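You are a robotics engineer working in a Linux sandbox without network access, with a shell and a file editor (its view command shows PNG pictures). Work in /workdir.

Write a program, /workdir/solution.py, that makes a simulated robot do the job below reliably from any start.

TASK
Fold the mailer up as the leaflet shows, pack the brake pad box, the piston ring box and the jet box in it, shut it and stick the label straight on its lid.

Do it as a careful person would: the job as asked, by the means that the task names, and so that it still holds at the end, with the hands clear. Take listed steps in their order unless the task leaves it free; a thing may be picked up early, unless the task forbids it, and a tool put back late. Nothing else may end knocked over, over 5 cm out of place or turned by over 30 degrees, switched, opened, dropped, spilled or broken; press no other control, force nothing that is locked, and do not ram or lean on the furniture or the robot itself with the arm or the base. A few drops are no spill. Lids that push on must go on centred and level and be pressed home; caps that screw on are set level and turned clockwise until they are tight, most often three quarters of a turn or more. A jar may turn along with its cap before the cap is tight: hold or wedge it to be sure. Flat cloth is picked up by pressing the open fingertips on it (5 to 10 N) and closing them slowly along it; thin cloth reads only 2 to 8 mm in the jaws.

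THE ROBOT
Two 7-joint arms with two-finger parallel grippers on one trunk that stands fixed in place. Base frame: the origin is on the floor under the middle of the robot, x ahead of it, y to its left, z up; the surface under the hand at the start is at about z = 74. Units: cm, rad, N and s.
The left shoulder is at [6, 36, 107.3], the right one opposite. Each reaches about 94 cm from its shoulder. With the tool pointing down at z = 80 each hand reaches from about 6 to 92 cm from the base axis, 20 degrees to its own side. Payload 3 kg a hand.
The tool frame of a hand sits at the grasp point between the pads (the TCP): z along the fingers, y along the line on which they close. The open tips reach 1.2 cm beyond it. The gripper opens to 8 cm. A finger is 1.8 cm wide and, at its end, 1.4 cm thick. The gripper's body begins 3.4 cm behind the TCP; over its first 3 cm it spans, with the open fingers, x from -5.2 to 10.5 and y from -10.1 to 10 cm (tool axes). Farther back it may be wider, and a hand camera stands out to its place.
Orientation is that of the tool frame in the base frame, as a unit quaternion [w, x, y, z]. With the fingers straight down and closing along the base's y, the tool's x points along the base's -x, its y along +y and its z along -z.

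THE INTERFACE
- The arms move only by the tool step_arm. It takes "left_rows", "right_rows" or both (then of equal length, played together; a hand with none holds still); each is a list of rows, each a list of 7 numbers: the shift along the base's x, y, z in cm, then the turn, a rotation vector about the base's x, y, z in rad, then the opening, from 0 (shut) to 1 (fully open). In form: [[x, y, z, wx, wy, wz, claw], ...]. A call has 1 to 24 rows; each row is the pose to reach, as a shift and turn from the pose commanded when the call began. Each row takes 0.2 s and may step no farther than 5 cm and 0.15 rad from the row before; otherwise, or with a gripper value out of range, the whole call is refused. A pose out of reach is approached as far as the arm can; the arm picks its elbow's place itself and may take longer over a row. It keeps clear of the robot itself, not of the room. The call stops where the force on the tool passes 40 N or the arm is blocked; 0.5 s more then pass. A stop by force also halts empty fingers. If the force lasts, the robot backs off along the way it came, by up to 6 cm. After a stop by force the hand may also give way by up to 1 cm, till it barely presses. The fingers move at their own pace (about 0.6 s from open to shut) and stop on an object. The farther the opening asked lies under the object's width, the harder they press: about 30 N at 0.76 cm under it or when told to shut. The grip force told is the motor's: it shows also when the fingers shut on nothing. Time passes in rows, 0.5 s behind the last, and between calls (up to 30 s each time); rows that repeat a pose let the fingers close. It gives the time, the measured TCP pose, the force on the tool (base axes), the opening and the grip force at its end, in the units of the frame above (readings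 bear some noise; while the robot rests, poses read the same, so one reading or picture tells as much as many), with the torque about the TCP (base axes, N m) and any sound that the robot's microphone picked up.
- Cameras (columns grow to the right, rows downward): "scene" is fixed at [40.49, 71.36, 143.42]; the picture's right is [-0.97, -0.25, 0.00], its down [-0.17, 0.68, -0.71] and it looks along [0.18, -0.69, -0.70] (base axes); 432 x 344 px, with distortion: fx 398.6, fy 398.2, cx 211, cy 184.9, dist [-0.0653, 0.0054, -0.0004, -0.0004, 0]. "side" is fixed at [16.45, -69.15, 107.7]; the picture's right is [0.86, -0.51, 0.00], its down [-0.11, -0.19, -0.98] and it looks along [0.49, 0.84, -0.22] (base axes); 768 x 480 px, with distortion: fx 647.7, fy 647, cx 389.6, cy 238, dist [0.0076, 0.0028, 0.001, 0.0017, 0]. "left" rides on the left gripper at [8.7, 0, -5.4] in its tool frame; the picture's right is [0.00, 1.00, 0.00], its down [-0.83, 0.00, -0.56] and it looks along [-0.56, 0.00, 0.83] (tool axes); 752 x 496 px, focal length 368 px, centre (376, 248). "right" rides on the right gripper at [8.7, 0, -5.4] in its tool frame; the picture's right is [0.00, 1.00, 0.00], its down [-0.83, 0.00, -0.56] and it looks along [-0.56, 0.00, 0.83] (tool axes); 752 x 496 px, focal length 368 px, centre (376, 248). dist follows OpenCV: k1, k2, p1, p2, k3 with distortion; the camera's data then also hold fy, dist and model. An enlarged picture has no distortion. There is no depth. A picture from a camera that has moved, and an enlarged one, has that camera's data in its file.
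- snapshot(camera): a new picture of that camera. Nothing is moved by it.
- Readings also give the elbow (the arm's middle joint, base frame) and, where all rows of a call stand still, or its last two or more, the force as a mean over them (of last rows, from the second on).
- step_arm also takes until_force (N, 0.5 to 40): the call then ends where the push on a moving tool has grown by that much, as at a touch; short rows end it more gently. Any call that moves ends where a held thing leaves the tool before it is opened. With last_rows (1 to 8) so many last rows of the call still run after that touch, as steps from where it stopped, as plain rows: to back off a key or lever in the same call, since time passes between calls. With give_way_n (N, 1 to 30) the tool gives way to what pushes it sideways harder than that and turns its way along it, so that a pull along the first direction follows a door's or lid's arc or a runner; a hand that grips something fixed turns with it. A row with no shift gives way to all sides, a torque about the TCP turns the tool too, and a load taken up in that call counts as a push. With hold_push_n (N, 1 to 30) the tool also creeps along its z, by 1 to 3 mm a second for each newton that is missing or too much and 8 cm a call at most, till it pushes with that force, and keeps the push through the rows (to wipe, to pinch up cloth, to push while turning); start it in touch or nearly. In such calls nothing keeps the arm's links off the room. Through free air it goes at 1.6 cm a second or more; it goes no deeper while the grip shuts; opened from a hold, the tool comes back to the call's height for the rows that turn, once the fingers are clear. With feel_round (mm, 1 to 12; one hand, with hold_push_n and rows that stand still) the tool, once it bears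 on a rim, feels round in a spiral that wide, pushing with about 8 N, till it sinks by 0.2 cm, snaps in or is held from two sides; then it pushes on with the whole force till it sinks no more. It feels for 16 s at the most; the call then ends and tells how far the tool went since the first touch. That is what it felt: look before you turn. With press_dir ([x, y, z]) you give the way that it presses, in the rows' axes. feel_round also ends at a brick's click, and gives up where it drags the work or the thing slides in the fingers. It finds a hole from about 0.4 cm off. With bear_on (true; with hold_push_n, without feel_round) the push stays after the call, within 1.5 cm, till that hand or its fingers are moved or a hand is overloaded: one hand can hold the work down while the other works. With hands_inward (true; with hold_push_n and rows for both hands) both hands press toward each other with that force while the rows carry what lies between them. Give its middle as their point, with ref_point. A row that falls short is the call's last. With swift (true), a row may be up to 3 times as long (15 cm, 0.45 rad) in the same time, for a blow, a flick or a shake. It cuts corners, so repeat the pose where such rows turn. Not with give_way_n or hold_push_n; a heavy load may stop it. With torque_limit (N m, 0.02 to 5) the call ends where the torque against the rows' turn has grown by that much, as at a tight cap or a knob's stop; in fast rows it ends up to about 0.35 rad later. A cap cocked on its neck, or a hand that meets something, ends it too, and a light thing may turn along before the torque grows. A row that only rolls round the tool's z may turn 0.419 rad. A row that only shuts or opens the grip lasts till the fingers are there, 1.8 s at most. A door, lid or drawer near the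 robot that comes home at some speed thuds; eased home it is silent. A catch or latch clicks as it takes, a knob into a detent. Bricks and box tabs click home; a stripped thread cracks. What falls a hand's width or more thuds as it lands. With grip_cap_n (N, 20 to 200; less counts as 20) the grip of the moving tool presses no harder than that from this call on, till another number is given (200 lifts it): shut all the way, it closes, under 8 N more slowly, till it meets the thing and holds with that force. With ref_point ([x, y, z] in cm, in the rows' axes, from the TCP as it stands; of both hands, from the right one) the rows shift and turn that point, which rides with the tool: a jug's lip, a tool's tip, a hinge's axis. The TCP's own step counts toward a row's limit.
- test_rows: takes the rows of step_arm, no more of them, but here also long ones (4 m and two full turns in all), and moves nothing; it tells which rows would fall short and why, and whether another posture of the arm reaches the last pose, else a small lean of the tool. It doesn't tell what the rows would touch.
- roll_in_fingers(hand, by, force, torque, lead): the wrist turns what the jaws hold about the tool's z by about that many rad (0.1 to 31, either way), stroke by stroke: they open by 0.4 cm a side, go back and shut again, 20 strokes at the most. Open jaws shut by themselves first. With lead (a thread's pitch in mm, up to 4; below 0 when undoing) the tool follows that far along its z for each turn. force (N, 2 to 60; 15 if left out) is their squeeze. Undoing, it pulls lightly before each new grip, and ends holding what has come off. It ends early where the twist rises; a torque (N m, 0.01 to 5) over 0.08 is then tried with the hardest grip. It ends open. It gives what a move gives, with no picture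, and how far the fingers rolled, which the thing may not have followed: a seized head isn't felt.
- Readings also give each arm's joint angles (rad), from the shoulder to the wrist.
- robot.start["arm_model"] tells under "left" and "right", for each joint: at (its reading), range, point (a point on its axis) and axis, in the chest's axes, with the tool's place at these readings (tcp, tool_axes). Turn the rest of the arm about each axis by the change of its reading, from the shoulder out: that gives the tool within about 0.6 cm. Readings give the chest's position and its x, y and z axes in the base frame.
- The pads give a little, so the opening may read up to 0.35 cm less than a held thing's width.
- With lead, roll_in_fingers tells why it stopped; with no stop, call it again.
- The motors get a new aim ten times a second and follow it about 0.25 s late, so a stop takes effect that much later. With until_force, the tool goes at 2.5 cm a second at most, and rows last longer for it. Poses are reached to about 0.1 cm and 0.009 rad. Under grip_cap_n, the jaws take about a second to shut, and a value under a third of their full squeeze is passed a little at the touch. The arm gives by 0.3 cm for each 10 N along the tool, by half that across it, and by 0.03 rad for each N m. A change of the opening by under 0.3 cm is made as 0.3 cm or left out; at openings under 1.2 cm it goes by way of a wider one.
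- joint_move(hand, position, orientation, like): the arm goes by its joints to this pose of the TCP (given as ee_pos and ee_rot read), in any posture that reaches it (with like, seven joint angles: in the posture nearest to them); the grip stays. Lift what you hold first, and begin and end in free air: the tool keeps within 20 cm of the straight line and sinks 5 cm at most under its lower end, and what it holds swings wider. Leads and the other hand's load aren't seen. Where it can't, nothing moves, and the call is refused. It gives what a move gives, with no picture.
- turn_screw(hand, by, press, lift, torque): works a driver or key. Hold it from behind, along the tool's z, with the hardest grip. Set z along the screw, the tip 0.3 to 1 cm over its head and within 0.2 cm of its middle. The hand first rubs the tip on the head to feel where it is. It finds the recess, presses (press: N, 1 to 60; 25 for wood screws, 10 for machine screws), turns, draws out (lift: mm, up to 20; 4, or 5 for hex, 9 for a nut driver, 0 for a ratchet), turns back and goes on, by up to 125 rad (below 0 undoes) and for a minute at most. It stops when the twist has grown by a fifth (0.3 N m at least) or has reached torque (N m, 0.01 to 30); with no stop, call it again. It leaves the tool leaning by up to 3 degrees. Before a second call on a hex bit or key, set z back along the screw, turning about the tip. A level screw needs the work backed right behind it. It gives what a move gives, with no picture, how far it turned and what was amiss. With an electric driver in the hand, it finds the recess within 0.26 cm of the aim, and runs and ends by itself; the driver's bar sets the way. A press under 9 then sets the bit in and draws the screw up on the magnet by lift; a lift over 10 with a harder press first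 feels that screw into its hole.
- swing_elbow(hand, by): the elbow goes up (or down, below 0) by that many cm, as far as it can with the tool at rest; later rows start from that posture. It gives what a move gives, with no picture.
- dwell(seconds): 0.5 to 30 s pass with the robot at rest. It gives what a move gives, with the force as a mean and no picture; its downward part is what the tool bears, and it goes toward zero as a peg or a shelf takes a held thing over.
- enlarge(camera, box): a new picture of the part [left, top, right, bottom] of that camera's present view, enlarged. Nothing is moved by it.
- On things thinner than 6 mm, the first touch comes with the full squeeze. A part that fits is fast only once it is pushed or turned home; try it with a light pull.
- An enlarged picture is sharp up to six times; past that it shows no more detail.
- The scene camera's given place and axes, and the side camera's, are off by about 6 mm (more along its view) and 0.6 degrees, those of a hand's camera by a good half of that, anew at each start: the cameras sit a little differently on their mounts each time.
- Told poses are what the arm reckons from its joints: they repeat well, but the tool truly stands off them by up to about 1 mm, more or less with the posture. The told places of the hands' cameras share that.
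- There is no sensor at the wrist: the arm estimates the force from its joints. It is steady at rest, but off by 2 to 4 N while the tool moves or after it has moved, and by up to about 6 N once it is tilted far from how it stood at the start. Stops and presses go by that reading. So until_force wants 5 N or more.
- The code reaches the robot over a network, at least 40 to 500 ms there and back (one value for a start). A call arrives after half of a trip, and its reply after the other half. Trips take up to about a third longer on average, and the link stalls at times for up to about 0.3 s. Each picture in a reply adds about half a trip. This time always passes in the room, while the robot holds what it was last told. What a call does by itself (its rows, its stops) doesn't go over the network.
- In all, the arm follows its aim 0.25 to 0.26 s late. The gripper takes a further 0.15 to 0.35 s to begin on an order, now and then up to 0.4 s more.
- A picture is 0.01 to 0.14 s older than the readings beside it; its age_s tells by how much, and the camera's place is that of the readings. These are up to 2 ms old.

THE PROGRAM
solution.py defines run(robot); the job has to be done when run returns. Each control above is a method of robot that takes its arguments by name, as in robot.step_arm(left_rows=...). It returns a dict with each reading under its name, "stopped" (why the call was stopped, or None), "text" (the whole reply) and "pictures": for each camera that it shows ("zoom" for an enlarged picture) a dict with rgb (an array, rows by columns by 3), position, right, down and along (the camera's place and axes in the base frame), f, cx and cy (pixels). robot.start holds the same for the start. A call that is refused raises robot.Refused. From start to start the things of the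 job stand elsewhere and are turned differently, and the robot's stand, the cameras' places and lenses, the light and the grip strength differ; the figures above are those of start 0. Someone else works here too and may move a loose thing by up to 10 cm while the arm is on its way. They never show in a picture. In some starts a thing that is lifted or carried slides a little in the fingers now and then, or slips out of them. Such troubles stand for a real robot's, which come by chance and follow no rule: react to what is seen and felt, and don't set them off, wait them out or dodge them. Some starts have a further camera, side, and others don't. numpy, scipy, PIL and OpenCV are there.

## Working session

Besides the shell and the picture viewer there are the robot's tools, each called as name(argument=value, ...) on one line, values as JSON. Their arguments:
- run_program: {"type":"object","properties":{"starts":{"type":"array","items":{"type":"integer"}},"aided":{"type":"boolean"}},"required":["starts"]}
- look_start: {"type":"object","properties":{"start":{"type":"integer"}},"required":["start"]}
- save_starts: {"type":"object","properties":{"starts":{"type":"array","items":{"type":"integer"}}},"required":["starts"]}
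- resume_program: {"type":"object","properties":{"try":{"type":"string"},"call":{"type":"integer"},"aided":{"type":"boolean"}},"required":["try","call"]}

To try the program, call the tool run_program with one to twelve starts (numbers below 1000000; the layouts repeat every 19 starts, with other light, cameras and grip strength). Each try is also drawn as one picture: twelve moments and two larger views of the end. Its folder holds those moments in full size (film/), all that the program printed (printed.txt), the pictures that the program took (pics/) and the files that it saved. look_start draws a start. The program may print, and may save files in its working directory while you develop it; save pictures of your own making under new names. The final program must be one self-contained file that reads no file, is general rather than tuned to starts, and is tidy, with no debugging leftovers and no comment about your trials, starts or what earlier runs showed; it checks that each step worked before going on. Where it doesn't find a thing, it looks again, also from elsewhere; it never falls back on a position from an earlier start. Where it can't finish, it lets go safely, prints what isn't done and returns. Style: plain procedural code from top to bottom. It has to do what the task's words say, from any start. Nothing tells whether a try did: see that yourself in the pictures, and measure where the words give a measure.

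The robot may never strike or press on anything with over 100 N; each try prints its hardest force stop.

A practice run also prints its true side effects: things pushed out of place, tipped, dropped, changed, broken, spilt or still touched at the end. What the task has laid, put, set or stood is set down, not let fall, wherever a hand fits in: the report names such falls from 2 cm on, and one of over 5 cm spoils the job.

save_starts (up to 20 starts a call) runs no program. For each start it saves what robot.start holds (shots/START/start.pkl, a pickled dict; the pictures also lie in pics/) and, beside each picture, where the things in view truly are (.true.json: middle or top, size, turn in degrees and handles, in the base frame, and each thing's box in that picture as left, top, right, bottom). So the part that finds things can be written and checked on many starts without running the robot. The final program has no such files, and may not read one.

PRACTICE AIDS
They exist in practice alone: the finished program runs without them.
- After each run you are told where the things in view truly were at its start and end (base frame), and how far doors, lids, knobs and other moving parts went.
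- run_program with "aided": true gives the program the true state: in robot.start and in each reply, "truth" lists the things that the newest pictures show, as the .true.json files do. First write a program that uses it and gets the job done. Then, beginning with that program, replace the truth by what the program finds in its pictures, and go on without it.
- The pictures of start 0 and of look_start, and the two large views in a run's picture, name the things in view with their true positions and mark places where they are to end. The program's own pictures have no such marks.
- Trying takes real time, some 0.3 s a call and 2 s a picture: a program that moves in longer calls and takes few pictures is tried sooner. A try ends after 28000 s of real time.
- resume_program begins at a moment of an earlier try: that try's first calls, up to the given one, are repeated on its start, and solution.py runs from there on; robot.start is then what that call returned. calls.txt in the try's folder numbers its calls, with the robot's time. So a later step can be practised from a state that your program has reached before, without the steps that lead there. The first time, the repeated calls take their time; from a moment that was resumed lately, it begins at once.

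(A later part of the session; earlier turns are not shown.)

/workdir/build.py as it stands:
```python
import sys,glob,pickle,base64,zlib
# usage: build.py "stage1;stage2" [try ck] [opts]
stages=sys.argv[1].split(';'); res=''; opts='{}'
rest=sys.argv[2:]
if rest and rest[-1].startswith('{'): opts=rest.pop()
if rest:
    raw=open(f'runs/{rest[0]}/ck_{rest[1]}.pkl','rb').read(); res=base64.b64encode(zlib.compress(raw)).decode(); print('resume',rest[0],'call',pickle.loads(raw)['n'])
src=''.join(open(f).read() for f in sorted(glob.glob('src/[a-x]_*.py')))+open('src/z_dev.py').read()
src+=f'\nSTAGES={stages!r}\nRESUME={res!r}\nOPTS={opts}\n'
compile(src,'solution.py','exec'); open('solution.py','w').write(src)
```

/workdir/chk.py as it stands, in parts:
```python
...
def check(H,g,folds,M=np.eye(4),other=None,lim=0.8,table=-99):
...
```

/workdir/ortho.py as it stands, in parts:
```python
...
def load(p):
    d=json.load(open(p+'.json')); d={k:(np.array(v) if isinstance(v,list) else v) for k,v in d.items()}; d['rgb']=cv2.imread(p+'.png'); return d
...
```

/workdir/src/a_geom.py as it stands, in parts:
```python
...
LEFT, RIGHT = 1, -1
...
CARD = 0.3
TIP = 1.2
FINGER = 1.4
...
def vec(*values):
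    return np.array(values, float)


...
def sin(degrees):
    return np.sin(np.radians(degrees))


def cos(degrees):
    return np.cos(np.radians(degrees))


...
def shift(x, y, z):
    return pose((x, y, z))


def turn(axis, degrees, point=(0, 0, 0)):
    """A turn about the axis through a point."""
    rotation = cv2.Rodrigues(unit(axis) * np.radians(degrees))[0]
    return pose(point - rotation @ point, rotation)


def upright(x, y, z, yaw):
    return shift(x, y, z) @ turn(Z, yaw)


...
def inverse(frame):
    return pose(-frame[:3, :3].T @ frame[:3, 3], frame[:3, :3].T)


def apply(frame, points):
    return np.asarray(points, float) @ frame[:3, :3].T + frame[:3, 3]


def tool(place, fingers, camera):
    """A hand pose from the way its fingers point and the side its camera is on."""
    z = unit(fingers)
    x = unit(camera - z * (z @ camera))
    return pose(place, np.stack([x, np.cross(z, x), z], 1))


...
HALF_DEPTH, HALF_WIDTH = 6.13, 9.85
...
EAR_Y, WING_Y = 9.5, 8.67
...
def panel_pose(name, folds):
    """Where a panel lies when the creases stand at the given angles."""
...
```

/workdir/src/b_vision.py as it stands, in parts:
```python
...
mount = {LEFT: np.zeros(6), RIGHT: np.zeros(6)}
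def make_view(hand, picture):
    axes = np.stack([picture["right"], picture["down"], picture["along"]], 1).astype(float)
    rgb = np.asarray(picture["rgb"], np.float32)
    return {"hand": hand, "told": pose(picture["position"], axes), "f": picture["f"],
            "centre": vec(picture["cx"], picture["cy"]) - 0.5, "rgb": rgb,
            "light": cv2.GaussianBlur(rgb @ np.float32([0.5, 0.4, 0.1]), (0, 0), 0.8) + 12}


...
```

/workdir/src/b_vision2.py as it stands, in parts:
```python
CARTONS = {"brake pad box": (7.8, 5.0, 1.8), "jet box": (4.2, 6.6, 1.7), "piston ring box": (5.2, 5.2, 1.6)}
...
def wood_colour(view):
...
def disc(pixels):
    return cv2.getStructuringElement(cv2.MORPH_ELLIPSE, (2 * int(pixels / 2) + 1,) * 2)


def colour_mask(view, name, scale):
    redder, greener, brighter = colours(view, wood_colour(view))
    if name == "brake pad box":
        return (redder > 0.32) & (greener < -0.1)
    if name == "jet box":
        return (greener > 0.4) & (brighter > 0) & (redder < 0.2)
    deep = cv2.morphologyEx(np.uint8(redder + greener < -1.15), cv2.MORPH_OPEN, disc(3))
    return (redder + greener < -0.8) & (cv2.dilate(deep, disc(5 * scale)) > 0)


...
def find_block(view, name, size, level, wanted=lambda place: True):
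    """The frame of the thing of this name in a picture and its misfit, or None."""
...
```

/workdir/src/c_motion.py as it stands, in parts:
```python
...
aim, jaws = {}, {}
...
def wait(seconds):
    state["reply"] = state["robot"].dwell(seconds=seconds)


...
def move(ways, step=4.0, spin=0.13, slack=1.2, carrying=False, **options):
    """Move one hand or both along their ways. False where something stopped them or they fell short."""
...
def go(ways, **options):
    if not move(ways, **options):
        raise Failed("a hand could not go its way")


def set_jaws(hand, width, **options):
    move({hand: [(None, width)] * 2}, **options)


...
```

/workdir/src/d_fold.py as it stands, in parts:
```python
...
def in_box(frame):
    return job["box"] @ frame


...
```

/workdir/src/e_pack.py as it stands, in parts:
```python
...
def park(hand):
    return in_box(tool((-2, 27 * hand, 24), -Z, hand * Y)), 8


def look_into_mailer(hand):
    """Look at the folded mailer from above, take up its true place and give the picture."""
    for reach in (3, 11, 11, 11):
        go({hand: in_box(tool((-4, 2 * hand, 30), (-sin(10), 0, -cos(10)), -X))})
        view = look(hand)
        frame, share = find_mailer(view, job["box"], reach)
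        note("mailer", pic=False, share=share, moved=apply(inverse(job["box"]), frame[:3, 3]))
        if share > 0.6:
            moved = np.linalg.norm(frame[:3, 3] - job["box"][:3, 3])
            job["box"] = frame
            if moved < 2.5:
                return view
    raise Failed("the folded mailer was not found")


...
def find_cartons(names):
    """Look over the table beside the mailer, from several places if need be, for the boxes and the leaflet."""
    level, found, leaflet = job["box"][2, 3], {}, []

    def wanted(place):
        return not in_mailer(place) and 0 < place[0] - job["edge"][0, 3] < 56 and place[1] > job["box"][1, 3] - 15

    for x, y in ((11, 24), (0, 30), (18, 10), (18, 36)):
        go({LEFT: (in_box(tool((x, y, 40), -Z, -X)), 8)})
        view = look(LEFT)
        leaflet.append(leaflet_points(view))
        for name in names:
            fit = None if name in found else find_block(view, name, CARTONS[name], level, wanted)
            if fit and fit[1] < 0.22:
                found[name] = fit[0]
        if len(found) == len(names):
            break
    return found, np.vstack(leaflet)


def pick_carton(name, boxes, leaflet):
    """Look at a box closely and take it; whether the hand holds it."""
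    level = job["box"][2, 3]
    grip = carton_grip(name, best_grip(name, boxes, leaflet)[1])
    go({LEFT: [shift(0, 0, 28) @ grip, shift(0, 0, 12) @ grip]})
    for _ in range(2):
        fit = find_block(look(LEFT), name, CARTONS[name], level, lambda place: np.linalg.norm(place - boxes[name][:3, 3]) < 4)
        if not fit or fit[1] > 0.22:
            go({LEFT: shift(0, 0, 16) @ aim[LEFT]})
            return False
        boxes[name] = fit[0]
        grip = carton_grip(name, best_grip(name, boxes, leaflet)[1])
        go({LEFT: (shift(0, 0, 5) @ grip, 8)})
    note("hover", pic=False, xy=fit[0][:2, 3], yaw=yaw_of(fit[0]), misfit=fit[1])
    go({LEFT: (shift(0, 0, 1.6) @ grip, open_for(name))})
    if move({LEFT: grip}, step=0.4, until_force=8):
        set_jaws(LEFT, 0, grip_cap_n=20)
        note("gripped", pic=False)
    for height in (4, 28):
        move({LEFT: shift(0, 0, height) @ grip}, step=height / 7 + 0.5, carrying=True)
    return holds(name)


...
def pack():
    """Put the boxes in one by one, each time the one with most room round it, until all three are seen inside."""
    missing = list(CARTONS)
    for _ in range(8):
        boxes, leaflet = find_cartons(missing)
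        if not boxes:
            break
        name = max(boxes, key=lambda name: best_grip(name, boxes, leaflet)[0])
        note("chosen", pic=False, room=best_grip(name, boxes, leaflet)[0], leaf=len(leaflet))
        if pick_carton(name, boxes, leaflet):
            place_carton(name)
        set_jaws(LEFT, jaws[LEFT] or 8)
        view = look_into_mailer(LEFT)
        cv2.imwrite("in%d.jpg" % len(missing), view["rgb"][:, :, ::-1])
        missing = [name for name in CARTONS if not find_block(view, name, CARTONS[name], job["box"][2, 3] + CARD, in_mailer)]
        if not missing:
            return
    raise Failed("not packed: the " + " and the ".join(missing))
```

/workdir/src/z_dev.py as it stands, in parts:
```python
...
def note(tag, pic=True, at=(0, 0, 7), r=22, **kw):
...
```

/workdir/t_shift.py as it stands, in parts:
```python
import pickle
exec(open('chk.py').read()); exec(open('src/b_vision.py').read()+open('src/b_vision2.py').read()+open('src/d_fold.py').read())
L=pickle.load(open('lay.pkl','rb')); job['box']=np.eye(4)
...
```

View /workdir/v/bv.jpg

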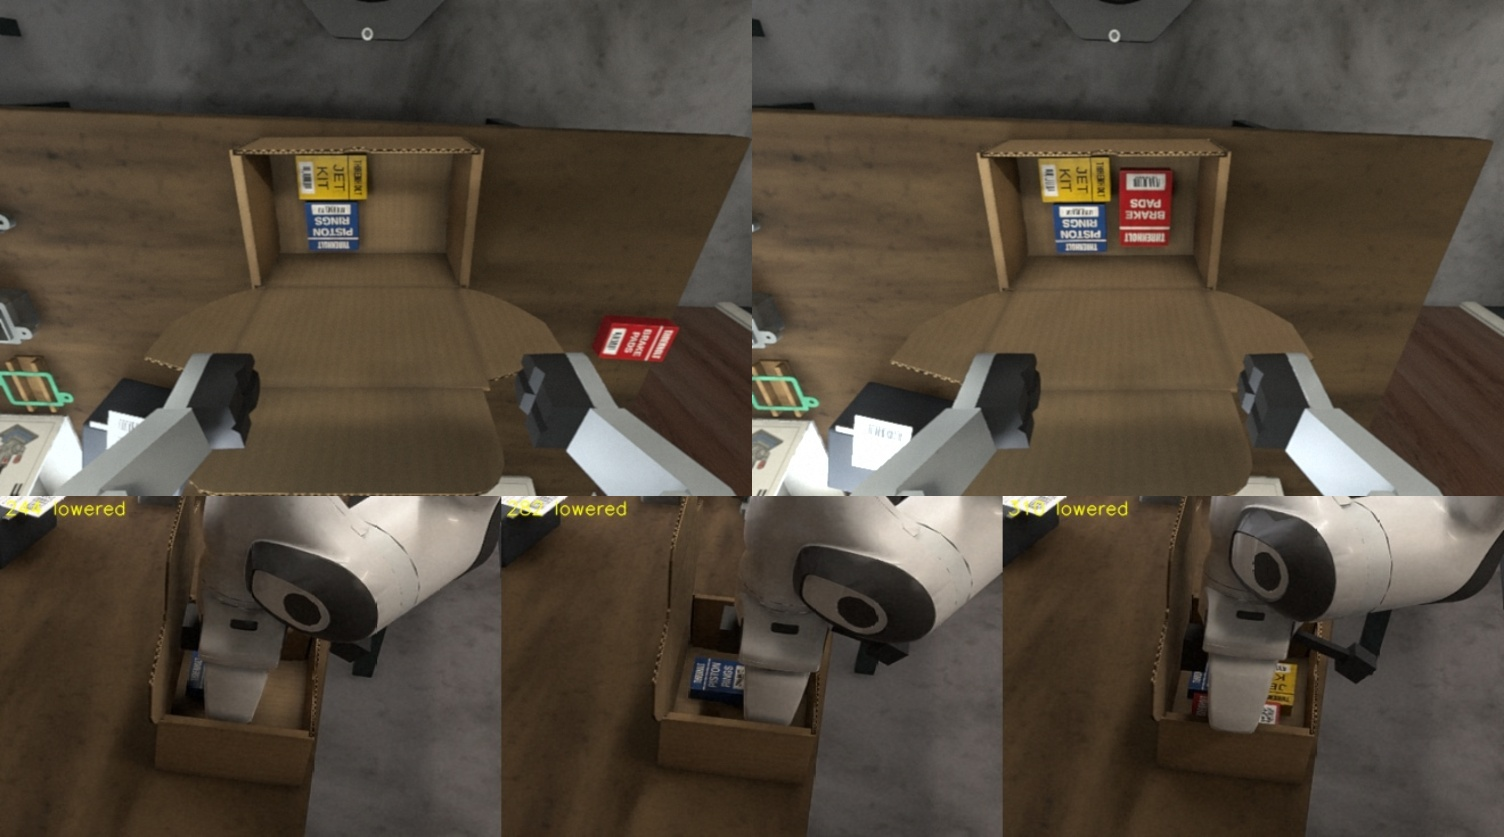

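```bash
cd /workdir && ls runs/043_start0/pics | grep left.png | tr '\n' ' '; python3 - <<'E'
import cv2,numpy as np
I=[cv2.imread(f'runs/043_start0/pics/{i}_left.png') for i in (264,267,293,296) ]
print([None if i is None else i.shape for i in I])
I=[i for i in I if i is not None]
cv2.imwrite('v/bv.jpg',np.hstack([cv2.resize(i,(564,372)) for i in I[:3]]))
E
```

```text
264_left.png 267_left.png 269_left.png 280_left.png 290_left.png 293_left.png 296_left.png 300_left.png 304_left.png 307_left.png 309_left.png 319_left.png 330_left.png 333_left.png 336_left.png 338_left.png 348_left.png 359_left.png [(496, 752, 3), (496, 752, 3), (496, 752, 3), (496, 752, 3)]
```

View /workdir/v/bv.jpg

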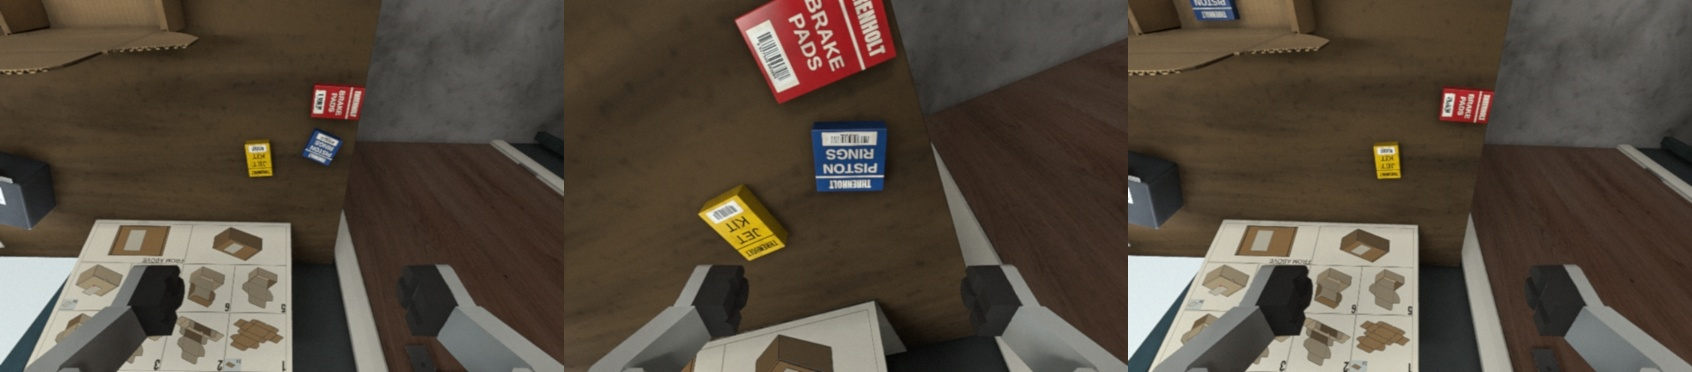

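```bash
cd /workdir && cat > load.py <<'E'
import pickle,json,glob,sys,time
exec(''.join(open('src/'+f).read() for f in ('a_geom.py','b_vision.py','b_vision2.py')))
np.set_printoptions(precision=2,suppress=True,linewidth=170)
def pic(run,name):
    p=json.load(open(f'runs/{run}/pics/{name}.json')); p['rgb']=cv2.imread(f'runs/{run}/pics/{name}.png')[:,:,::-1]
    return make_view(LEFT if 'left' in name else RIGHT,p)
def ck(run,name):
    c=pickle.load(open(f'runs/{run}/ck_{name}.pkl','rb')); mount.update(c['mount']); return c
E
python3 - <<'E'
exec(open('load.py').read()); c=ck('043_start0','pack'); ims=[]
for n in ('296_left','304_left','307_left'):
    v=pic('043_start0',n); print(wood_colour(v),[(k[:3],(f[0][:2,3],f[1]) if f else None) for k in CARTONS for f in [find_block(v,k,CARTONS[k],74)]])
    im=v['rgb'].copy(); m=colour_mask(v,'jet box',15); im[m]=(255,0,255); ims.append(cv2.resize(im[:,:,::-1].astype(np.uint8),(564,372)))
cv2.imwrite('v/bv.jpg',np.hstack(ims))
E
```

```text
[61. 49. 34.] [('bra', None), ('jet', (array([69.63, 21.66]), np.float64(0.3336007910644634))), ('pis', None)]
[68. 55. 38.] [('bra', (array([58.85, 34.48]), np.float64(0.04170515031731266))), ('jet', (array([69.67, 21.64]), np.float64(0.07453604937288037))), ('pis', None)]
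[51. 41. 28.] [('bra', None), ('jet', (array([69.61, 21.62]), np.float64(0.21992098266076726))), ('pis', None)]
```

View /workdir/v/bv.jpg

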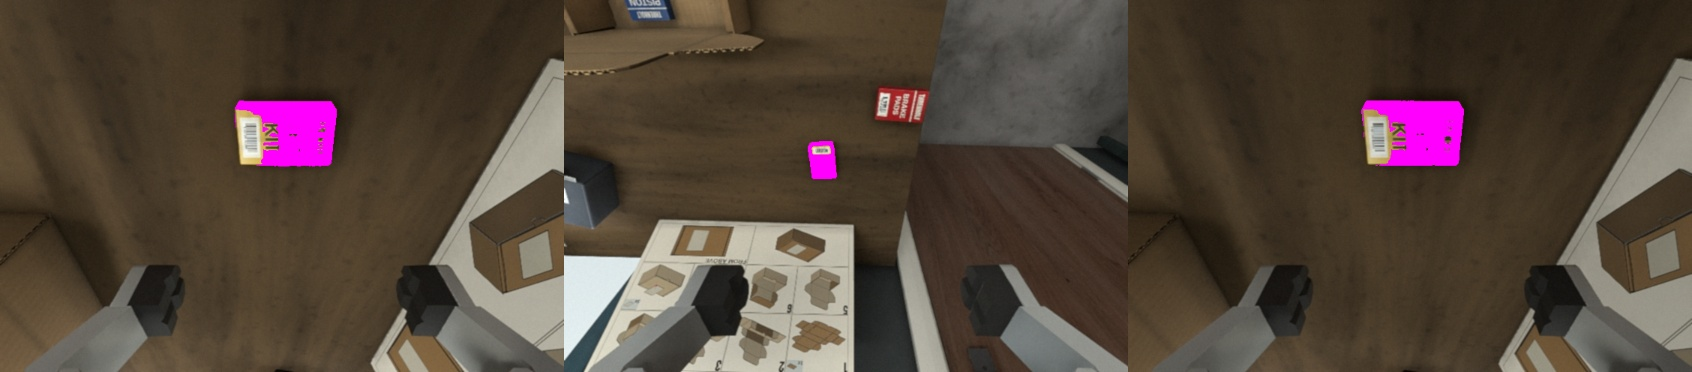

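```bash
cd /workdir && python3 - <<'E'
s=open('src/b_vision2.py').read()
s=s.replace('''        return (greener > 0.4) & (brighter > 0) & (redder < 0.2)
''','''        deep = cv2.medianBlur(np.uint8((greener > 0.4) & (brighter > 0) & (redder < 0.2)), 3)
        return (deep > 0) | (greener > 0.17) & (brighter > 0.8) & (redder < 0.1) & (cv2.dilate(deep, disc(3 * scale)) > 0)
''')
open('src/b_vision2.py','w').write(s)
s=open('src/e_pack.py').read()
s=s.replace('''        cv2.imwrite("in%d.jpg" % len(missing), view["rgb"][:, :, ::-1])\n''','').replace('fit[1] > 0.22','fit[1] > 0.35').replace('fit[1] < 0.22','fit[1] < 0.35')
s=s.replace('''        note("mailer", pic=False, share=share, moved=apply(inverse(job["box"]), frame[:3, 3]))\n''','')
open('src/e_pack.py','w').write(s)
E
cat > src/f_shut.py <<'E'


# ---------------------------------------------------------------- shutting

LID_AT = 6.4


def hold_side_wall(hand):
    """Pinch a side wall so near the lid that the back of the hand keeps the lid upright."""
    grip = in_box(tool((0.6, 9.5 * hand, 5.4), -Z, -X))
    over = shift(*(-2 * job["box"][:3, 0])) @ grip
    go({hand: [(shift(0, 0, 16) @ over, 3.5), shift(0, 0, 5) @ over, grip]})
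    go({hand: [(None, 1.8)] * 3})
    set_jaws(hand, 0, grip_cap_n=200)
    note("wall held", pic=False)


def beside_lid(hand, front, rear, y):
    """A hand that comes in level from its side, with its pads at these places along the mailer."""
    return in_box(tool(((front + rear) / 2, y * hand, 13.6), (0, -hand * cos(8), -sin(8)), Z) @ shift(0, 0, -TIP)), rear - front


def wing_way(hand):
    """One finger leads the wing round its crease while the other stays behind the lid."""
    way = []
    for angle in range(0, 161, 5):
        radius = np.interp(angle, (60, 130), (4.2, 2.9))
        front = LID_AT - radius * sin(angle) + 0.15 * cos(angle) + FINGER * np.clip((100 - angle) / 25, 0, 1)
        rear = max(front + 1.3, LID_AT + np.interp(angle, (110, 150), (1.4, 0.2)))
        way.append(beside_lid(hand, front, rear, WING_Y + radius * cos(angle) + 0.15 * sin(angle)))
    return way


def fold_wing(hand):
    outside, behind = (beside_lid(hand, 9.0, 10.3, y) for y in (18, 12.9))
    go({hand: [park(hand), (shift(*(4 * hand * job["box"][:3, 1] + 6 * Z)) @ outside[0], 1.3), outside]})
    go({hand: behind}, step=2)
    way = wing_way(hand)
    go({hand: way[:10]}, step=0.5)
    note("wing 45")
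    go({hand: way[10:19]}, step=0.5)
    note("wing 90")
    go({hand: way[19:]}, step=0.25)
    go({hand: beside_lid(hand, LID_AT - 0.8, LID_AT + 0.5, 6.0)})
    set_jaws(hand, 0)
    note("wing squeezed")


def release_wing(hand):
    go({hand: wing_way(hand)[:17:-1]}, step=0.4)
    go({hand: shift(*(5 * hand * job["box"][:3, 1])) @ aim[hand]}, step=1.5)
    go({hand: [shift(*(6 * hand * job["box"][:3, 1] + 8 * Z)) @ aim[hand], park(hand)]})
    note("wing set")


def lid_frame(lid):
    """The lid's frame when it has come this far from upright: x runs to the flap's crease, z out of its inner face."""
    return turn(Y, -lid, vec(HALF_DEPTH + 0.1, 0, 7.26)) @ shift(HALF_DEPTH + 0.15, 0, 7.26) @ turn(Y, -89)


def over_flap(hand, lid, flap, room=0.0, radius=4.2):
    """The hand across the flap's crease: one fingertip on the flap, the other this far off the lid."""
    across, along = vec(sin(33), 0, cos(33)), vec(-cos(33), 0, sin(33))
    touch = vec(12 + radius * cos(flap) + 0.15 * sin(flap), 2 * hand, radius * sin(flap) - 0.15 * cos(flap))
    pad = touch - across * FINGER * np.clip((65 - flap) / 20, 0, 1)
    width = max(1.3, (pad[2] + 0.15 + room) / cos(33))
    return in_box(lid_frame(lid) @ tool(pad - across * width / 2, along, hand * Y) @ shift(0, 0, -TIP)), width


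def fold_flap(hand):
    behind = shift(*(1.5 * job["box"][:3, 0])) @ over_flap(hand, 0, 0)[0]
    go({hand: [(in_box(tool((-1, 18 * hand, 31), -Z, hand * Y)), 1.3), shift(0, 0, 7) @ behind, behind]})
    go({hand: [over_flap(hand, 0, flap, 1.5) for flap in range(0, 91, 5)]}, step=0.4)
    note("flap 90")
    go({hand: [over_flap(hand, 0, flap, room) for flap, room in ((96, 1.5), (102, 1.2), (108, 0.8), (110, 0.4), (110, 0.2), (110, 0.2))]}, step=0.3)
    note("flap 110")


def lower_lid(hand):
    for a, b in ((0, 25), (25, 50), (50, 58), (58, 66)):
        go({hand: [over_flap(hand, lid, 113) for lid in np.arange(a + 2, b + 1, 2)]}, step=0.4)
        note("lid %d" % b)
E
cat > t_shut.py <<'E'
exec(open('chk.py').read())
job={'box':np.eye(4)}; in_box=lambda f:f
exec(open('src/f_shut.py').read())
F={'front':90,'back':88,'lid':0}
for s in (1,-1): F.update({('outer',s):90,('top',s):81,('inner',s):98,('front ear',s):90,('back ear',s):90})
hold=(tool((0.6,-9.5,5.4),-Z,-X),1)
print('hold',check(*hold,F))
for a,(H,g) in list(zip(range(0,161,5),wing_way(LEFT)))[::4]: print(a,H[:3,3],round(g,1),check(H,g,{**F,('wing',1):a},other=hold))
sq=beside_lid(RIGHT,5.9,6.55,6.0)
for f in (0,30,50,70,90,110):
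    H,g=over_flap(LEFT,0,f,1.5 if f<100 else .2); print('flap',f,H[:3,3],round(g,1),check(H,g,{**F,'flap':f,('wing',1):98,('wing',-1):172},other=sq))
for l in (0,30,50,58,62,66,70):
    H,g=over_flap(LEFT,l,113); G={**F,'flap':113,'lid':l+1,('wing',1):98,('wing',-1):98}; print('lid',l,H[:3,3],H[:3,2],round(g,1),'tip',apply(panel_pose('flap',G),(31.7,0,.15)),check(H,g,G))
E
python3 t_shut.py; python3 t_box.py 2>&1 | tail -22
```

```text
hold bbox/lid=0.5 bbox/Rwing=0.5 wrist/flap=0.2 f+/Rfrontear=0.4 f+/Rbackear=0.3 f+/Router=0.7 f+/Rtop=0.2 f+/Rinner=-0.0 f-/Rfrontear=0.4 f-/Rbackear=0.4 f-/Router=0.0 f-/Rtop=0.2 f-/Rinner=0.7
0 [ 8.6 14.1 13.8] 1.3 f+/Lwing=-0.2 hands=12.5
20 [ 7.2 13.9 13.8] 1.3 f+/Lwing=-0.2 hands=12.0
40 [ 6.5 13.2 13.8] 2.6 f+/Lwing=-0.1 hands=11.3
60 [ 6.  12.1 13.8] 3.6 f+/Lwing=-0.1 hands=10.2
80 [ 5.8 10.7 13.8] 4.0 f+/Lwing=-0.2 hands=8.8
100 [ 5.4  9.4 13.8] 4.8 f+/Lwing=-0.0 hands=7.5
120 [ 5.6  8.4 13.8] 3.8 f+/Lwing=0.1 f-/lid=0.7 f-/Lwing=0.7 hands=6.5
140 [ 5.7  7.7 13.8] 2.5 f+/Lwing=0.1 f-/lid=0.1 f-/Lwing=0.1 hands=5.8
160 [ 5.9  7.2 13.8] 1.3 f+/Lwing=0.2 f-/lid=-0.2 f-/Lwing=-0.0 hands=5.3
flap 0 [ 9.1  2.  23.3] 1.3 f-/flap=-0.2 hands=7.1
flap 30 [ 7.6  2.  22.4] 2.9 f-/flap=-0.2 hands=6.5
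flap 50 [ 6.9  2.  21.2] 4.6 f-/flap=-0.3 hands=6.1
flap 70 [ 6.  2. 20.] 6.6 f-/flap=-0.1 hands=6.1
flap 90 [ 5.9  2.  18.5] 7.0 f-/flap=-0.0 hands=6.1
flap 110 [ 5.3  2.  17.6] 5.2 f+/lid=0.0 f-/flap=0.1 hands=6.1
lid 0 [ 5.2  2.  17.5] [-0.6  0.  -0.8] 4.9 tip [ 0.6  0.  16.8] f+/lid=-0.0 f-/flap=0.1
lid 30 [ 0.3  2.  15.6] [-0.1  0.  -1. ] 4.9 tip [-3.4  0.  12.6] f+/lid=-0.0 f-/flap=0.2
lid 50 [-2.2  2.  13. ] [ 0.3  0.  -1. ] 4.9 tip [-4.7  0.   9. ] f+/lid=-0.0 f-/flap=0.2
lid 58 [-3.   2.  11.8] [ 0.4  0.  -0.9] 4.9 tip [-4.8  0.   7.4] f+/lid=-0.0 f-/flap=0.2
lid 62 [-3.2  2.  11.2] [ 0.5  0.  -0.9] 4.9 tip [-4.8  0.   6.6] f+/lid=-0.0 f-/flap=0.2
lid 66 [-3.5  2.  10.5] [ 0.5  0.  -0.8] 4.9 tip [-4.7  0.   5.9] f+/lid=-0.0 f-/front=0.1 f-/flap=0.2
lid 70 [-3.7  2.   9.8] [ 0.6  0.  -0.8] 4.9 tip [-4.6  0.   5.1] f+/lid=0.0 f-/front=-0.5 f-/flap=0.2
2  lab [0.38 0.23]   0.0 m1.00
3  lab [ 0.34 -0.44]   0.5 m0.70
4  lab [ 0.68 -0.21]  -0.5 m0.82
5  lab [ 0.15 -0.06]  -0.1 m0.68
6  lab [-0.08  0.52]   0.2 m1.00
7  lab [ 0.87 -0.14]   0.2 m0.47
8  lab [-0.07  0.13]   0.6 m0.79
9  lab out but m0.51
10  lab [-0.06 -0.14]  -1.6 m0.51
11  lab [ 0.17 -0.45]  -0.3 m0.75
12  lab [ 0.31 -0.46]   0.5 m0.96
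13  lab [0.23 0.16]   0.4 m0.55
14  lab [ 0.14 -0.65]  -0.4 m0.50
15  lab [-0.08 -0.01]  -0.5 m0.50
16  lab [-0.19  0.23]  -0.2 m0.62
17  lab [ 0.14 -0.29]  -0.3 m0.69
18  lab [-0.19  0.1 ]   0.2 m0.97
0 lab [-0.28  0.13]   0.2 m0.97 | lab out but m0.34 | lab out but m0.46
1 lab [ 0.36 -0.9 ]   0.9 m0.62 | lab out but m0.31 | lab out but m0.38
3 lab [ 0.29 -0.53]   0.4 m0.79 | lab out but m0.29 | lab out but m0.34
9 lab out but m0.52 | lab [ 0.23 -0.06]  -0.4 m0.60 | lab [-0.06  0.23]  -0.5 m0.98
18 lab out but m0.53 | lab out but m0.24 | lab [ 0.2  -0.06]   0.4 m0.96
```

```bash
cd /workdir && python3 build.py "go({LEFT:park(LEFT)});hold_side_wall(RIGHT);fold_wing(LEFT);arms;let_go_of_wall(RIGHT);fold_wing(RIGHT);arms;release_wing(LEFT);fold_flap(LEFT);arms;release_wing(RIGHT);lower_lid(LEFT)" 043_start0 pack "{'cam':'side'}"
```

```text
resume 043_start0 call 317
```

resume_program(try="043_start0", call=317, aided=true)

```text
start 0: the program ran to its end; ended at 720 s after 56 calls; force stops 0; side effects: parcel lid is still touched; parcel flap is still touched; picture: runs/044_start0/film.png
truly, at the start (base frame, cm): mailer middle [49.4, 1.0, 74.1], turned -87.0 degrees; brake pad box middle [58.8, 34.4, 74.9], turned -2.0 degrees; mailer inside top [49.8, 1.0, 74.3], turned -87.0 degrees; piston ring box middle [67.0, 32.9, 74.8], turned -112.0 degrees; jet box middle [69.6, 21.7, 74.8], turned -85.0 degrees; label middle [71.1, -24.0, 81.5], turned -107.0 degrees; label feeder middle [75.0, -25.2, 77.7], turned -107.0 degrees; mailer right back ear middle [59.6, -10.7, 74.1], turned to 0.0 degrees (shut 90.0, open 0.0); mailer right lid wing middle [69.3, -9.3, 74.1], turned to 0.0 degrees (shut 90.0, open 0.0); mailer right wall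 top middle [50.3, -16.3, 74.1], turned to 0.0 degrees (shut 90.0, open 0.0); mailer right outer wall middle [50.1, -12.4, 74.1], turned to 0.0 degrees (shut 90.0, open 0.0); mailer right inner wall middle [50.6, -20.1, 74.1], turned to 0.0 degrees (shut 90.0, open 0.0); mailer left inner wall middle [48.2, 22.0, 74.1], turned to 0.0 degrees (shut 90.0, open 0.0); mailer back wall middle [59.1, 1.5, 74.1], turned to -0.0 degrees (shut 90.0, open 0.0); mailer left wall top middle [48.4, 18.2, 74.1], turned to 0.0 degrees (shut 90.0, open 0.0); mailer lid middle [68.6, 2.0, 74.1], turned to -0.0 degrees (shut 90.0, open 0.0)
truly, at the end (base frame, cm): mailer middle [43.8, 2.1, 74.1], turned -88.0 degrees; brake pad box middle [43.6, 5.5, 75.2], turned -88.0 degrees; mailer inside top [44.2, 2.1, 74.3], turned -88.0 degrees; piston ring box middle [46.0, -1.0, 75.1], turned -88.0 degrees; jet box middle [40.6, -0.8, 75.1], turned 2.0 degrees; label middle [71.1, -24.0, 81.5], turned -107.0 degrees; mailer tuck flap middle [38.4, 1.9, 83.1], turned to 105.8 degrees (shut 90.0, open 0.0); mailer lid middle [44.3, 2.1, 83.8], turned to 64.0 degrees (shut 90.0, open 0.0); mailer front wall middle [37.6, 1.9, 77.7], turned to 89.8 degrees (shut 90.0, open 0.0); mailer left lid wing middle [43.0, 10.1, 81.4], turned to 103.2 degrees (shut 90.0, open 0.0); mailer left wall top middle [43.5, 11.6, 81.3], turned to 81.2 degrees (shut 90.0, open 0.0); mailer right lid wing middle [43.5, -6.0, 81.4], turned to 103.2 degrees (shut 90.0, open 0.0); mailer left front ear middle [40.1, 11.5, 77.6], turned to 89.6 degrees (shut 90.0, open 0.0); mailer left inner wall middle [43.5, 11.2, 77.9], turned to 98.2 degrees (shut 90.0, open 0.0); mailer left outer wall middle [43.4, 11.9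, 77.7], turned to 89.7 degrees (shut 90.0, open 0.0); mailer right wall top middle [44.0, -7.4, 81.3], turned to 82.0 degrees (shut 90.0, open 0.0)
truly, parts that move: mailer right back ear turns from 90 (shut) to 0 (open) degrees: 0 at the start, 0 to 90 on the way, 89.6 at the end; mailer right lid wing turns from 90 (shut) to 0 (open) degrees: 0 at the start, -0.8 to 172 on the way, 103.2 at the end; mailer right wall top turns from 90 (shut) to 0 (open) degrees: 0 at the start, 0 to 82 on the way, 82 at the end; mailer right outer wall turns from 90 (shut) to 0 (open) degrees: 0 at the start, 0 to 90.3 on the way, 89.7 at the end; mailer right inner wall turns from 90 (shut) to 0 (open) degrees: 0 at the start, 0 to 98.5 on the way, 97.4 at the end; mailer left inner wall turns from 90 (shut) to 0 (open) degrees: 0 at the start, 0 to 98.3 on the way, 98.2 at the end; mailer back wall turns from 90 (shut) to 0 (open) degrees: -0 at the start, -0 to 91.1 on the way, 91.1 at the end; mailer left wall top turns from 90 (shut) to 0 (open) degrees: 0 at the start, 0 to 81.2 on the way, 81.2 at the end
7  0. ] | L[1 1 0] 7.99 R[2 0 3] 0.95
[328] wing 45: B=90 Lbe=90 Lw=37 Lt=81 Rbe=90 Rfe=90 Ri=98 Ro=90 Rt=82 M=[-0.2  0.1  0.2  0.7  0. ] | L[ 1  6 -1] 2.84 R[ 1 -4  0] 0.95
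[330] wing 90: Lbe=90 Lw=96 Lt=81 Rbe=90 Rfe=90 Ri=98 Ro=90 Rt=82 M=[-0.2  0.1  0.2  0.7  0. ] | L[ 1  4 -2] 4.52 R[ 0 -4  0] 0.95
[334] wing squeezed: Lbe=90 Lw=172 Lt=81 Rbe=90 Rfe=90 Ri=98 Ro=90 Rt=82 M=[-0.   0.3  0.2 -0.3  0. ] | L[-2  2 -2] 0.65 R[ 2 -1  0] 0.95
 l j[0.78, 0.5, -0.58, 2.41, 1.87, 1.6, 0.37] e[ 24  24 132] f[-2  2 -2] r j[0.59, 0.36, 0.04, 2.46, -0.05, 0.32, 0.63] e[ 22 -25 134] f[ 2 -1  0]
[337] off: Lbe=90 Lw=172 Lt=81 Rbe=90 Ri=98 Ro=90 Rt=82 M=[0.2 0.2 0.2 0.7 0. ] | L[ 0  3 -2] 0.61 R[0 0 0] 3.55
[343] wing 45: Lbe=90 Li=98 Lw=172 Lo=90 Lt=81 Rbe=90 Rw=37 Rt=82 M=[ 0.1  0.5  0.1 -1.3  0. ] | L[-2  3 -2] 0.67 R[ 3 -3  1] 2.81
[345] wing 90: Lbe=90 Lw=172 Lt=81 Rbe=90 Ri=98 Rw=86 Ro=90 Rt=82 M=[ 0.2  0.3  0.2 -0.3  0. ] | L[-2  3 -1] 0.65 R[ 4 -2  0] 4.48
[349] wing squeezed: Lbe=90 Li=98 Lw=172 Lt=81 Rbe=90 Ri=97 Rw=172 Rt=82 M=[ 0.3  0.3  0.1 -0.3  0. ] | L[-1  3 -1] 0.63 R[ 3 -2  1] 0.52
 l j[0.78, 0.5, -0.58, 2.41, 1.87, 1.6, 0.37] e[ 24  24 132] f[-1  3 -1] r j[0.55, 0.49, -0.3, 2.31, 1.79, 1.49, 0.38] e[ 26 -27 132] f[ 3 -2  1]
[354] wing set: B=90 Lw=104 Rbe=90 Rfe=90 Ri=97 Rw=172 Ro=90 Rt=82 M=[ 0.5  0.6  0.1 -2.3  0. ] | L[1 0 0] 7.99 R[0 0 5] 0.49
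[358] flap 90: B=90 Lw=104 lid=2 Rbe=90 Rfe=90 Ri=97 Rw=172 Ro=90 Rt=82 flap=83 M=[0.2 0.4 0.1 0.7 0. ] | L[4 2 4] 6.80 R[-2  2  3] 0.52
[360] flap 110: B=89 Lw=103 Lt=81 Rbe=90 Ri=97 Rw=172 Ro=90 Rt=82 flap=106 M=[ 0.4  0.5  0.1 -1.3  0. ] | L[ 4 -1  2] 5.24 R[0 0 1] 0.50
 l j[0.76, 0.44, -0.24, 1.85, 0.41, 1.4, -1.2] e[ 22  23 132] f[ 4 -1  2] r j[0.57, 0.49, -0.32, 2.32, 1.8, 1.5, 0.37] e[ 26 -26 131] f[0 0 1]
[365] wing set: B=89 Lbe=90 Li=98 Lw=103 Lo=90 Lt=81 Rw=104 Rt=82 flap=106 M=[ 0.4  0.6  0.1 -1.3  0. ] | L[0 1 1] 5.22 R[ 2  1 -1] 7.96
[367] lid 25: B=91 F=90 Li=98 Lw=103 Lo=90 Lt=81 lid=22 Rw=103 Rt=82 flap=110 M=[ 0.4  0.6  0.1 -1.3  0. ] | L[4 2 2] 4.88 R[ 1  0 -1] 7.96
[369] lid 50: B=91 F=90 Lfe=90 Li=98 Lw=103 Lt=81 lid=47 Rw=103 Rt=82 flap=109 M=[ 0.4  0.5  0.1 -1.3  0. ] | L[2 1 2] 4.88 R[ 1  0 -1] 7.96
[371] lid 58: F=90 Lfe=90 Li=98 Lw=103 Lo=90 Lt=81 lid=56 Rw=103 Rt=82 flap=108 M=[ 0.5  0.6  0.1 -1.3  0. ] | L[-2  2  3] 4.88 R[ 1  0 -1] 7.96
[373] lid 66: F=90 Lfe=90 Li=98 Lw=103 Lo=90 Lt=81 lid=64 Rw=103 Rt=82 flap=106 M=[ 0.7  0.6  0.1 -0.3  0. ] | L[-1  1  1] 4.88 R[ 1  1 -1] 7.96
```

View /workdir/runs/044_start0/m0.jpg

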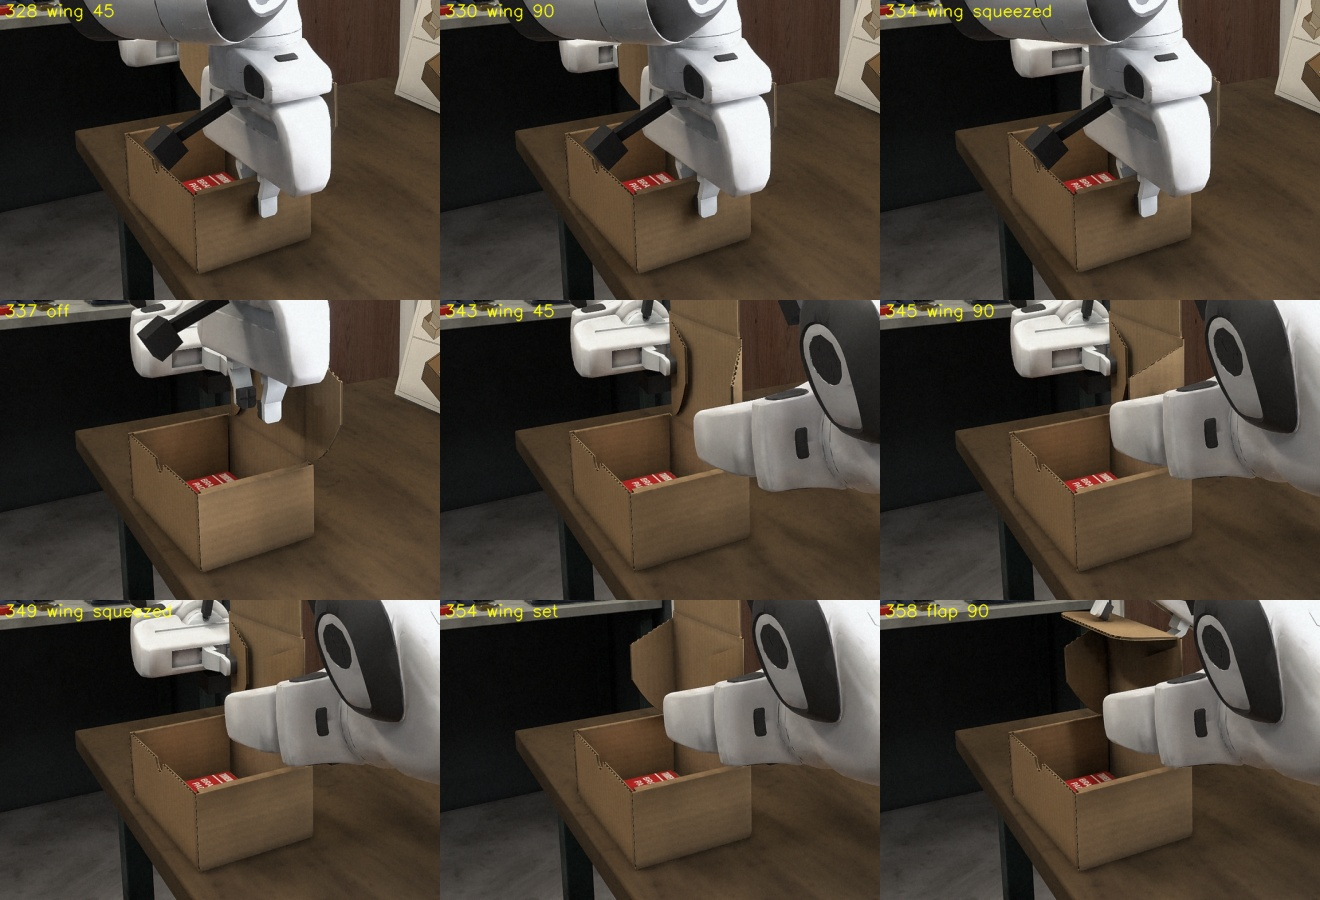

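View /workdir/runs/044_start0/m1.jpg

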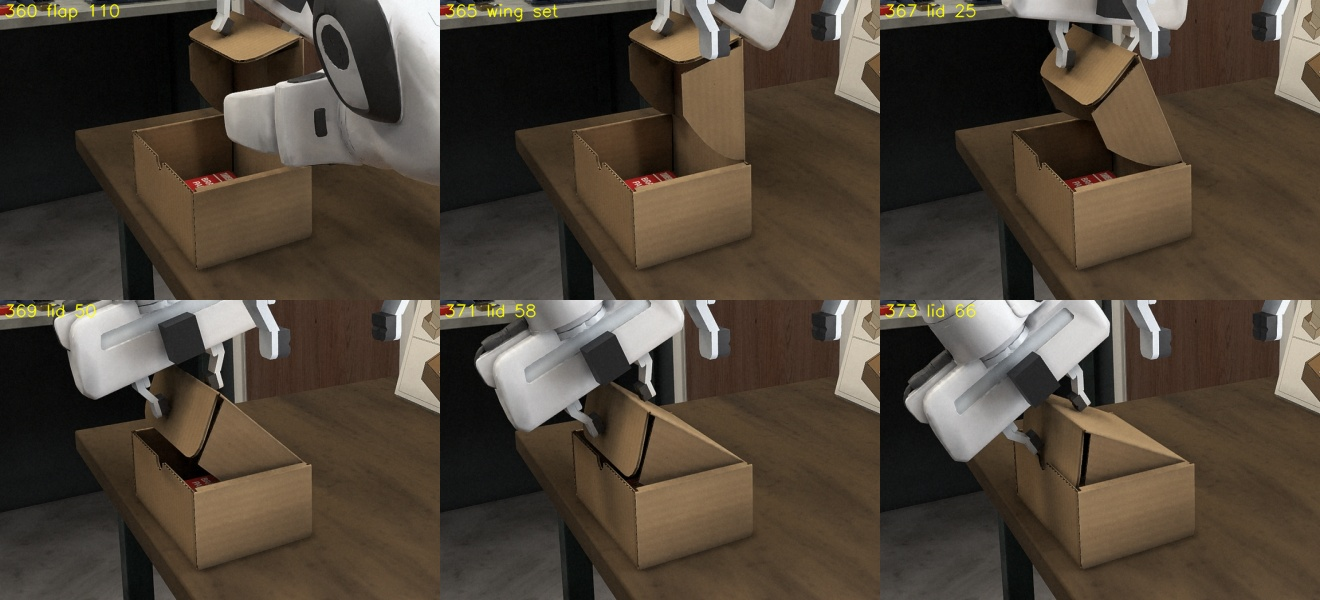

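```bash
cd /workdir && python3 - <<'E'
s=open('src/f_shut.py').read()
i=s.index('def lower_lid')
s=s[:i]+'''def lower_lid(hand):
    go({hand: [over_flap(hand, lid, 117, -0.2) for lid in range(2, 59, 2)]}, step=0.4)
    note("lid 58")
    go({hand: [over_flap(hand, lid, 117, -0.2) for lid in range(60, 67, 2)]}, step=0.4)
    note("lid 66")


def on_lid(hand, lid, tilt, width, radius=8.4):
    """The hand with its rear fingertip on the lid and the other out in front of it."""
    tip = apply(lid_frame(lid), (radius, 2 * hand, -CARD / 2))
    return in_box(tool(tip, (sin(tilt), 0, -cos(tilt)), hand * Y) @ shift(0, -hand * width / 2, -TIP)), width


def push_lid_down(hand):
    go({hand: [on_lid(hand, 67, 20, 5.0), on_lid(hand, 69, 10, 5.5), on_lid(hand, 72, 0, 6.2)]}, step=0.4, spin=0.05)
    note("lid 72")
    go({hand: [on_lid(hand, lid, 0, 6.2) for lid in range(74, 87, 2)]}, step=0.3)
    note("lid 86")
    move({hand: shift(0, 0, -1.5) @ aim[hand]}, step=0.1, until_force=12)
    note("lid down", z=aim[hand][2, 3] - TIP - 74)
    wait(3)
    go({hand: shift(0, 0, 6) @ aim[hand]}, step=1)
    wait(1)
    note("lid free")
'''
open('src/f_shut.py','w').write(s)
E
python3 build.py "lower_lid(LEFT);push_lid_down(LEFT)" 044_start0 release_wingRIGHT "{'cam':'side'}"
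```

```text
resume 044_start0 call 365
```

resume_program(try="044_start0", call=365, aided=true)

```text
start 0: the program ran to its end; ended at 738 s after 17 calls; force stops 0; side effects: none; picture: runs/045_start0/film.png
truly, at the start (base frame, cm): mailer middle [49.4, 1.0, 74.1], turned -87.0 degrees; brake pad box middle [58.8, 34.4, 74.9], turned -2.0 degrees; mailer inside top [49.8, 1.0, 74.3], turned -87.0 degrees; piston ring box middle [67.0, 32.9, 74.8], turned -112.0 degrees; jet box middle [69.6, 21.7, 74.8], turned -85.0 degrees; label middle [71.1, -24.0, 81.5], turned -107.0 degrees; label feeder middle [75.0, -25.2, 77.7], turned -107.0 degrees; mailer right back ear middle [59.6, -10.7, 74.1], turned to 0.0 degrees (shut 90.0, open 0.0); mailer right lid wing middle [69.3, -9.3, 74.1], turned to 0.0 degrees (shut 90.0, open 0.0); mailer right wall top middle [50.3, -16.3, 74.1], turned to 0.0 degrees (shut 90.0, open 0.0); mailer right outer wall middle [50.1, -12.4, 74.1], turned to 0.0 degrees (shut 90.0, open 0.0); mailer right inner wall middle [50.6, -20.1, 74.1], turned to 0.0 degrees (shut 90.0, open 0.0); mailer left inner wall middle [48.2, 22.0, 74.1], turned to 0.0 degrees (shut 90.0, open 0.0); mailer back wall middle [59.1, 1.5, 74.1], turned to -0.0 degrees (shut 90.0, open 0.0); mailer left wall top middle [48.4, 18.2, 74.1], turned to 0.0 degrees (shut 90.0, open 0.0); mailer lid middle [68.6, 2.0, 74.1], turned to -0.0 degrees (shut 90.0, open 0.0)
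truly, at the end (base frame, cm): mailer middle [43.3, 1.9, 74.1], turned -88.0 degrees; brake pad box middle [43.2, 5.3, 75.2], turned -88.0 degrees; mailer inside top [43.7, 1.9, 74.3], turned -88.0 degrees; piston ring box middle [45.6, -1.2, 75.1], turned -87.0 degrees; jet box middle [40.3, -1.0, 75.1], turned 3.0 degrees; label middle [71.1, -24.0, 81.5], turned -107.0 degrees; mailer lid middle [43.4, 1.9, 81.0], turned to 91.5 degrees (shut 90.0, open 0.0); mailer front wall middle [37.1, 1.6, 77.7], turned to 89.4 degrees (shut 90.0, open 0.0); mailer tuck flap middle [37.5, 1.7, 77.6], turned to 88.1 degrees (shut 90.0, open 0.0); mailer left wall top middle [42.9, 11.4, 81.3], turned to 81.2 degrees (shut 90.0, open 0.0); mailer left lid wing middle [43.1, 10.0, 78.4], turned to 103.2 degrees (shut 90.0, open 0.0); mailer left inner wall middle [42.9, 11.0, 77.9], turned to 98.2 degrees (shut 90.0, open 0.0); mailer right wall top middle [43.7, -7.6, 81.3], turned to 82.0 degrees (shut 90.0, open 0.0); mailer left outer wall middle [42.9, 11.8, 77.7], turned to 89.7 degrees (shut 90.0, open 0.0); mailer right lid wing middle [43.8, -6.2, 78.4], turned to 103.1 degrees (shut 90.0, open 0.0); mailer right front ear middle [40.3, -7.7, 77.6], turned to 89.6 degrees (shut 90.0, open 0.0)
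truly, parts that move: mailer right back ear turns from 90 (shut) to 0 (open) degrees: 0 at the start, 0 to 90 on the way, 89.6 at the end; mailer right lid wing turns from 90 (shut) to 0 (open) degrees: 0 at the start, -0.8 to 172 on the way, 103.1 at the end; mailer right wall top turns from 90 (shut) to 0 (open) degrees: 0 at the start, 0 to 82 on the way, 82 at the end; mailer right outer wall turns from 90 (shut) to 0 (open) degrees: 0 at the start, 0 to 90.3 on the way, 89.7 at the end; mailer right inner wall turns from 90 (shut) to 0 (open) degrees: 0 at the start, 0 to 98.5 on the way, 97.4 at the end; mailer left inner wall turns from 90 (shut) to 0 (open) degrees: 0 at the start, 0 to 98.3 on the way, 98.2 at the end; mailer back wall turns from 90 (shut) to 0 (open) degrees: -0 at the start, -0 to 91.1 on the way, 91.1 at the end; mailer left wall top turns from 90 (shut) to 0 (open) degrees: 0 at the start, 0 to 81.2 on the way, 81.2 at the end
  #367 stopped in row 6 (left hand): the held thing left the tool; the commanded pose is now the measured o stopped in row 6 (left hand): the held thing left the tool; the commanded pose is now the measured one
[370] lid 58: F=90 Lfe=90 Li=98 Lw=103 Lo=90 Lt=81 lid=58 Rw=103 Rt=82 flap=112 M=[ 0.6  0.4  0.1 -0.3  0. ] | L[0 2 3] 4.46 R[ 2  0 -1] 7.96
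[372] lid 66: F=90 Lfe=90 Li=98 Lw=103 Lo=90 Lt=81 lid=66 Rw=103 Rt=82 flap=110 M=[ 0.8  0.4  0.1 -0.3  0. ] | L[-2  0  2] 4.46 R[ 2  1 -1] 7.96
[374] lid 72: F=89 Lfe=90 Li=98 Lw=103 Lo=90 Lt=81 lid=69 Rw=103 Rt=82 flap=104 M=[ 0.2  0.4  0.1 -0.3  0. ] | L[3 3 0] 6.23 R[ 2  1 -1] 7.96
[376] lid 86: F=89 Lfe=90 Li=98 Lw=103 Lo=90 Lt=81 lid=83 Rw=103 Rt=82 flap=96 M=[ 0.2  0.4  0.1 -0.3  0. ] | L[1 1 2] 6.21 R[ 2  1 -1] 7.96
[378] lid down: F=89 Lfe=90 Li=98 Lw=103 Lo=90 Lt=81 lid=92 Rfe=90 Rw=103 flap=88 M=[ 0.2  0.4  0.1 -0.3  0. ] | L[-1  4 10] 6.17 R[ 2  1 -1] 7.96 z=6.7
[382] lid free: F=89 Lfe=90 Li=98 Lw=103 Lo=90 Lt=81 lid=92 Rw=103 Rt=82 flap=88 M=[ 0.2  0.4  0.1 -0.3  0. ] | L[ 0  0 -3] 6.21 R[ 3  0 -1] 7.96
```

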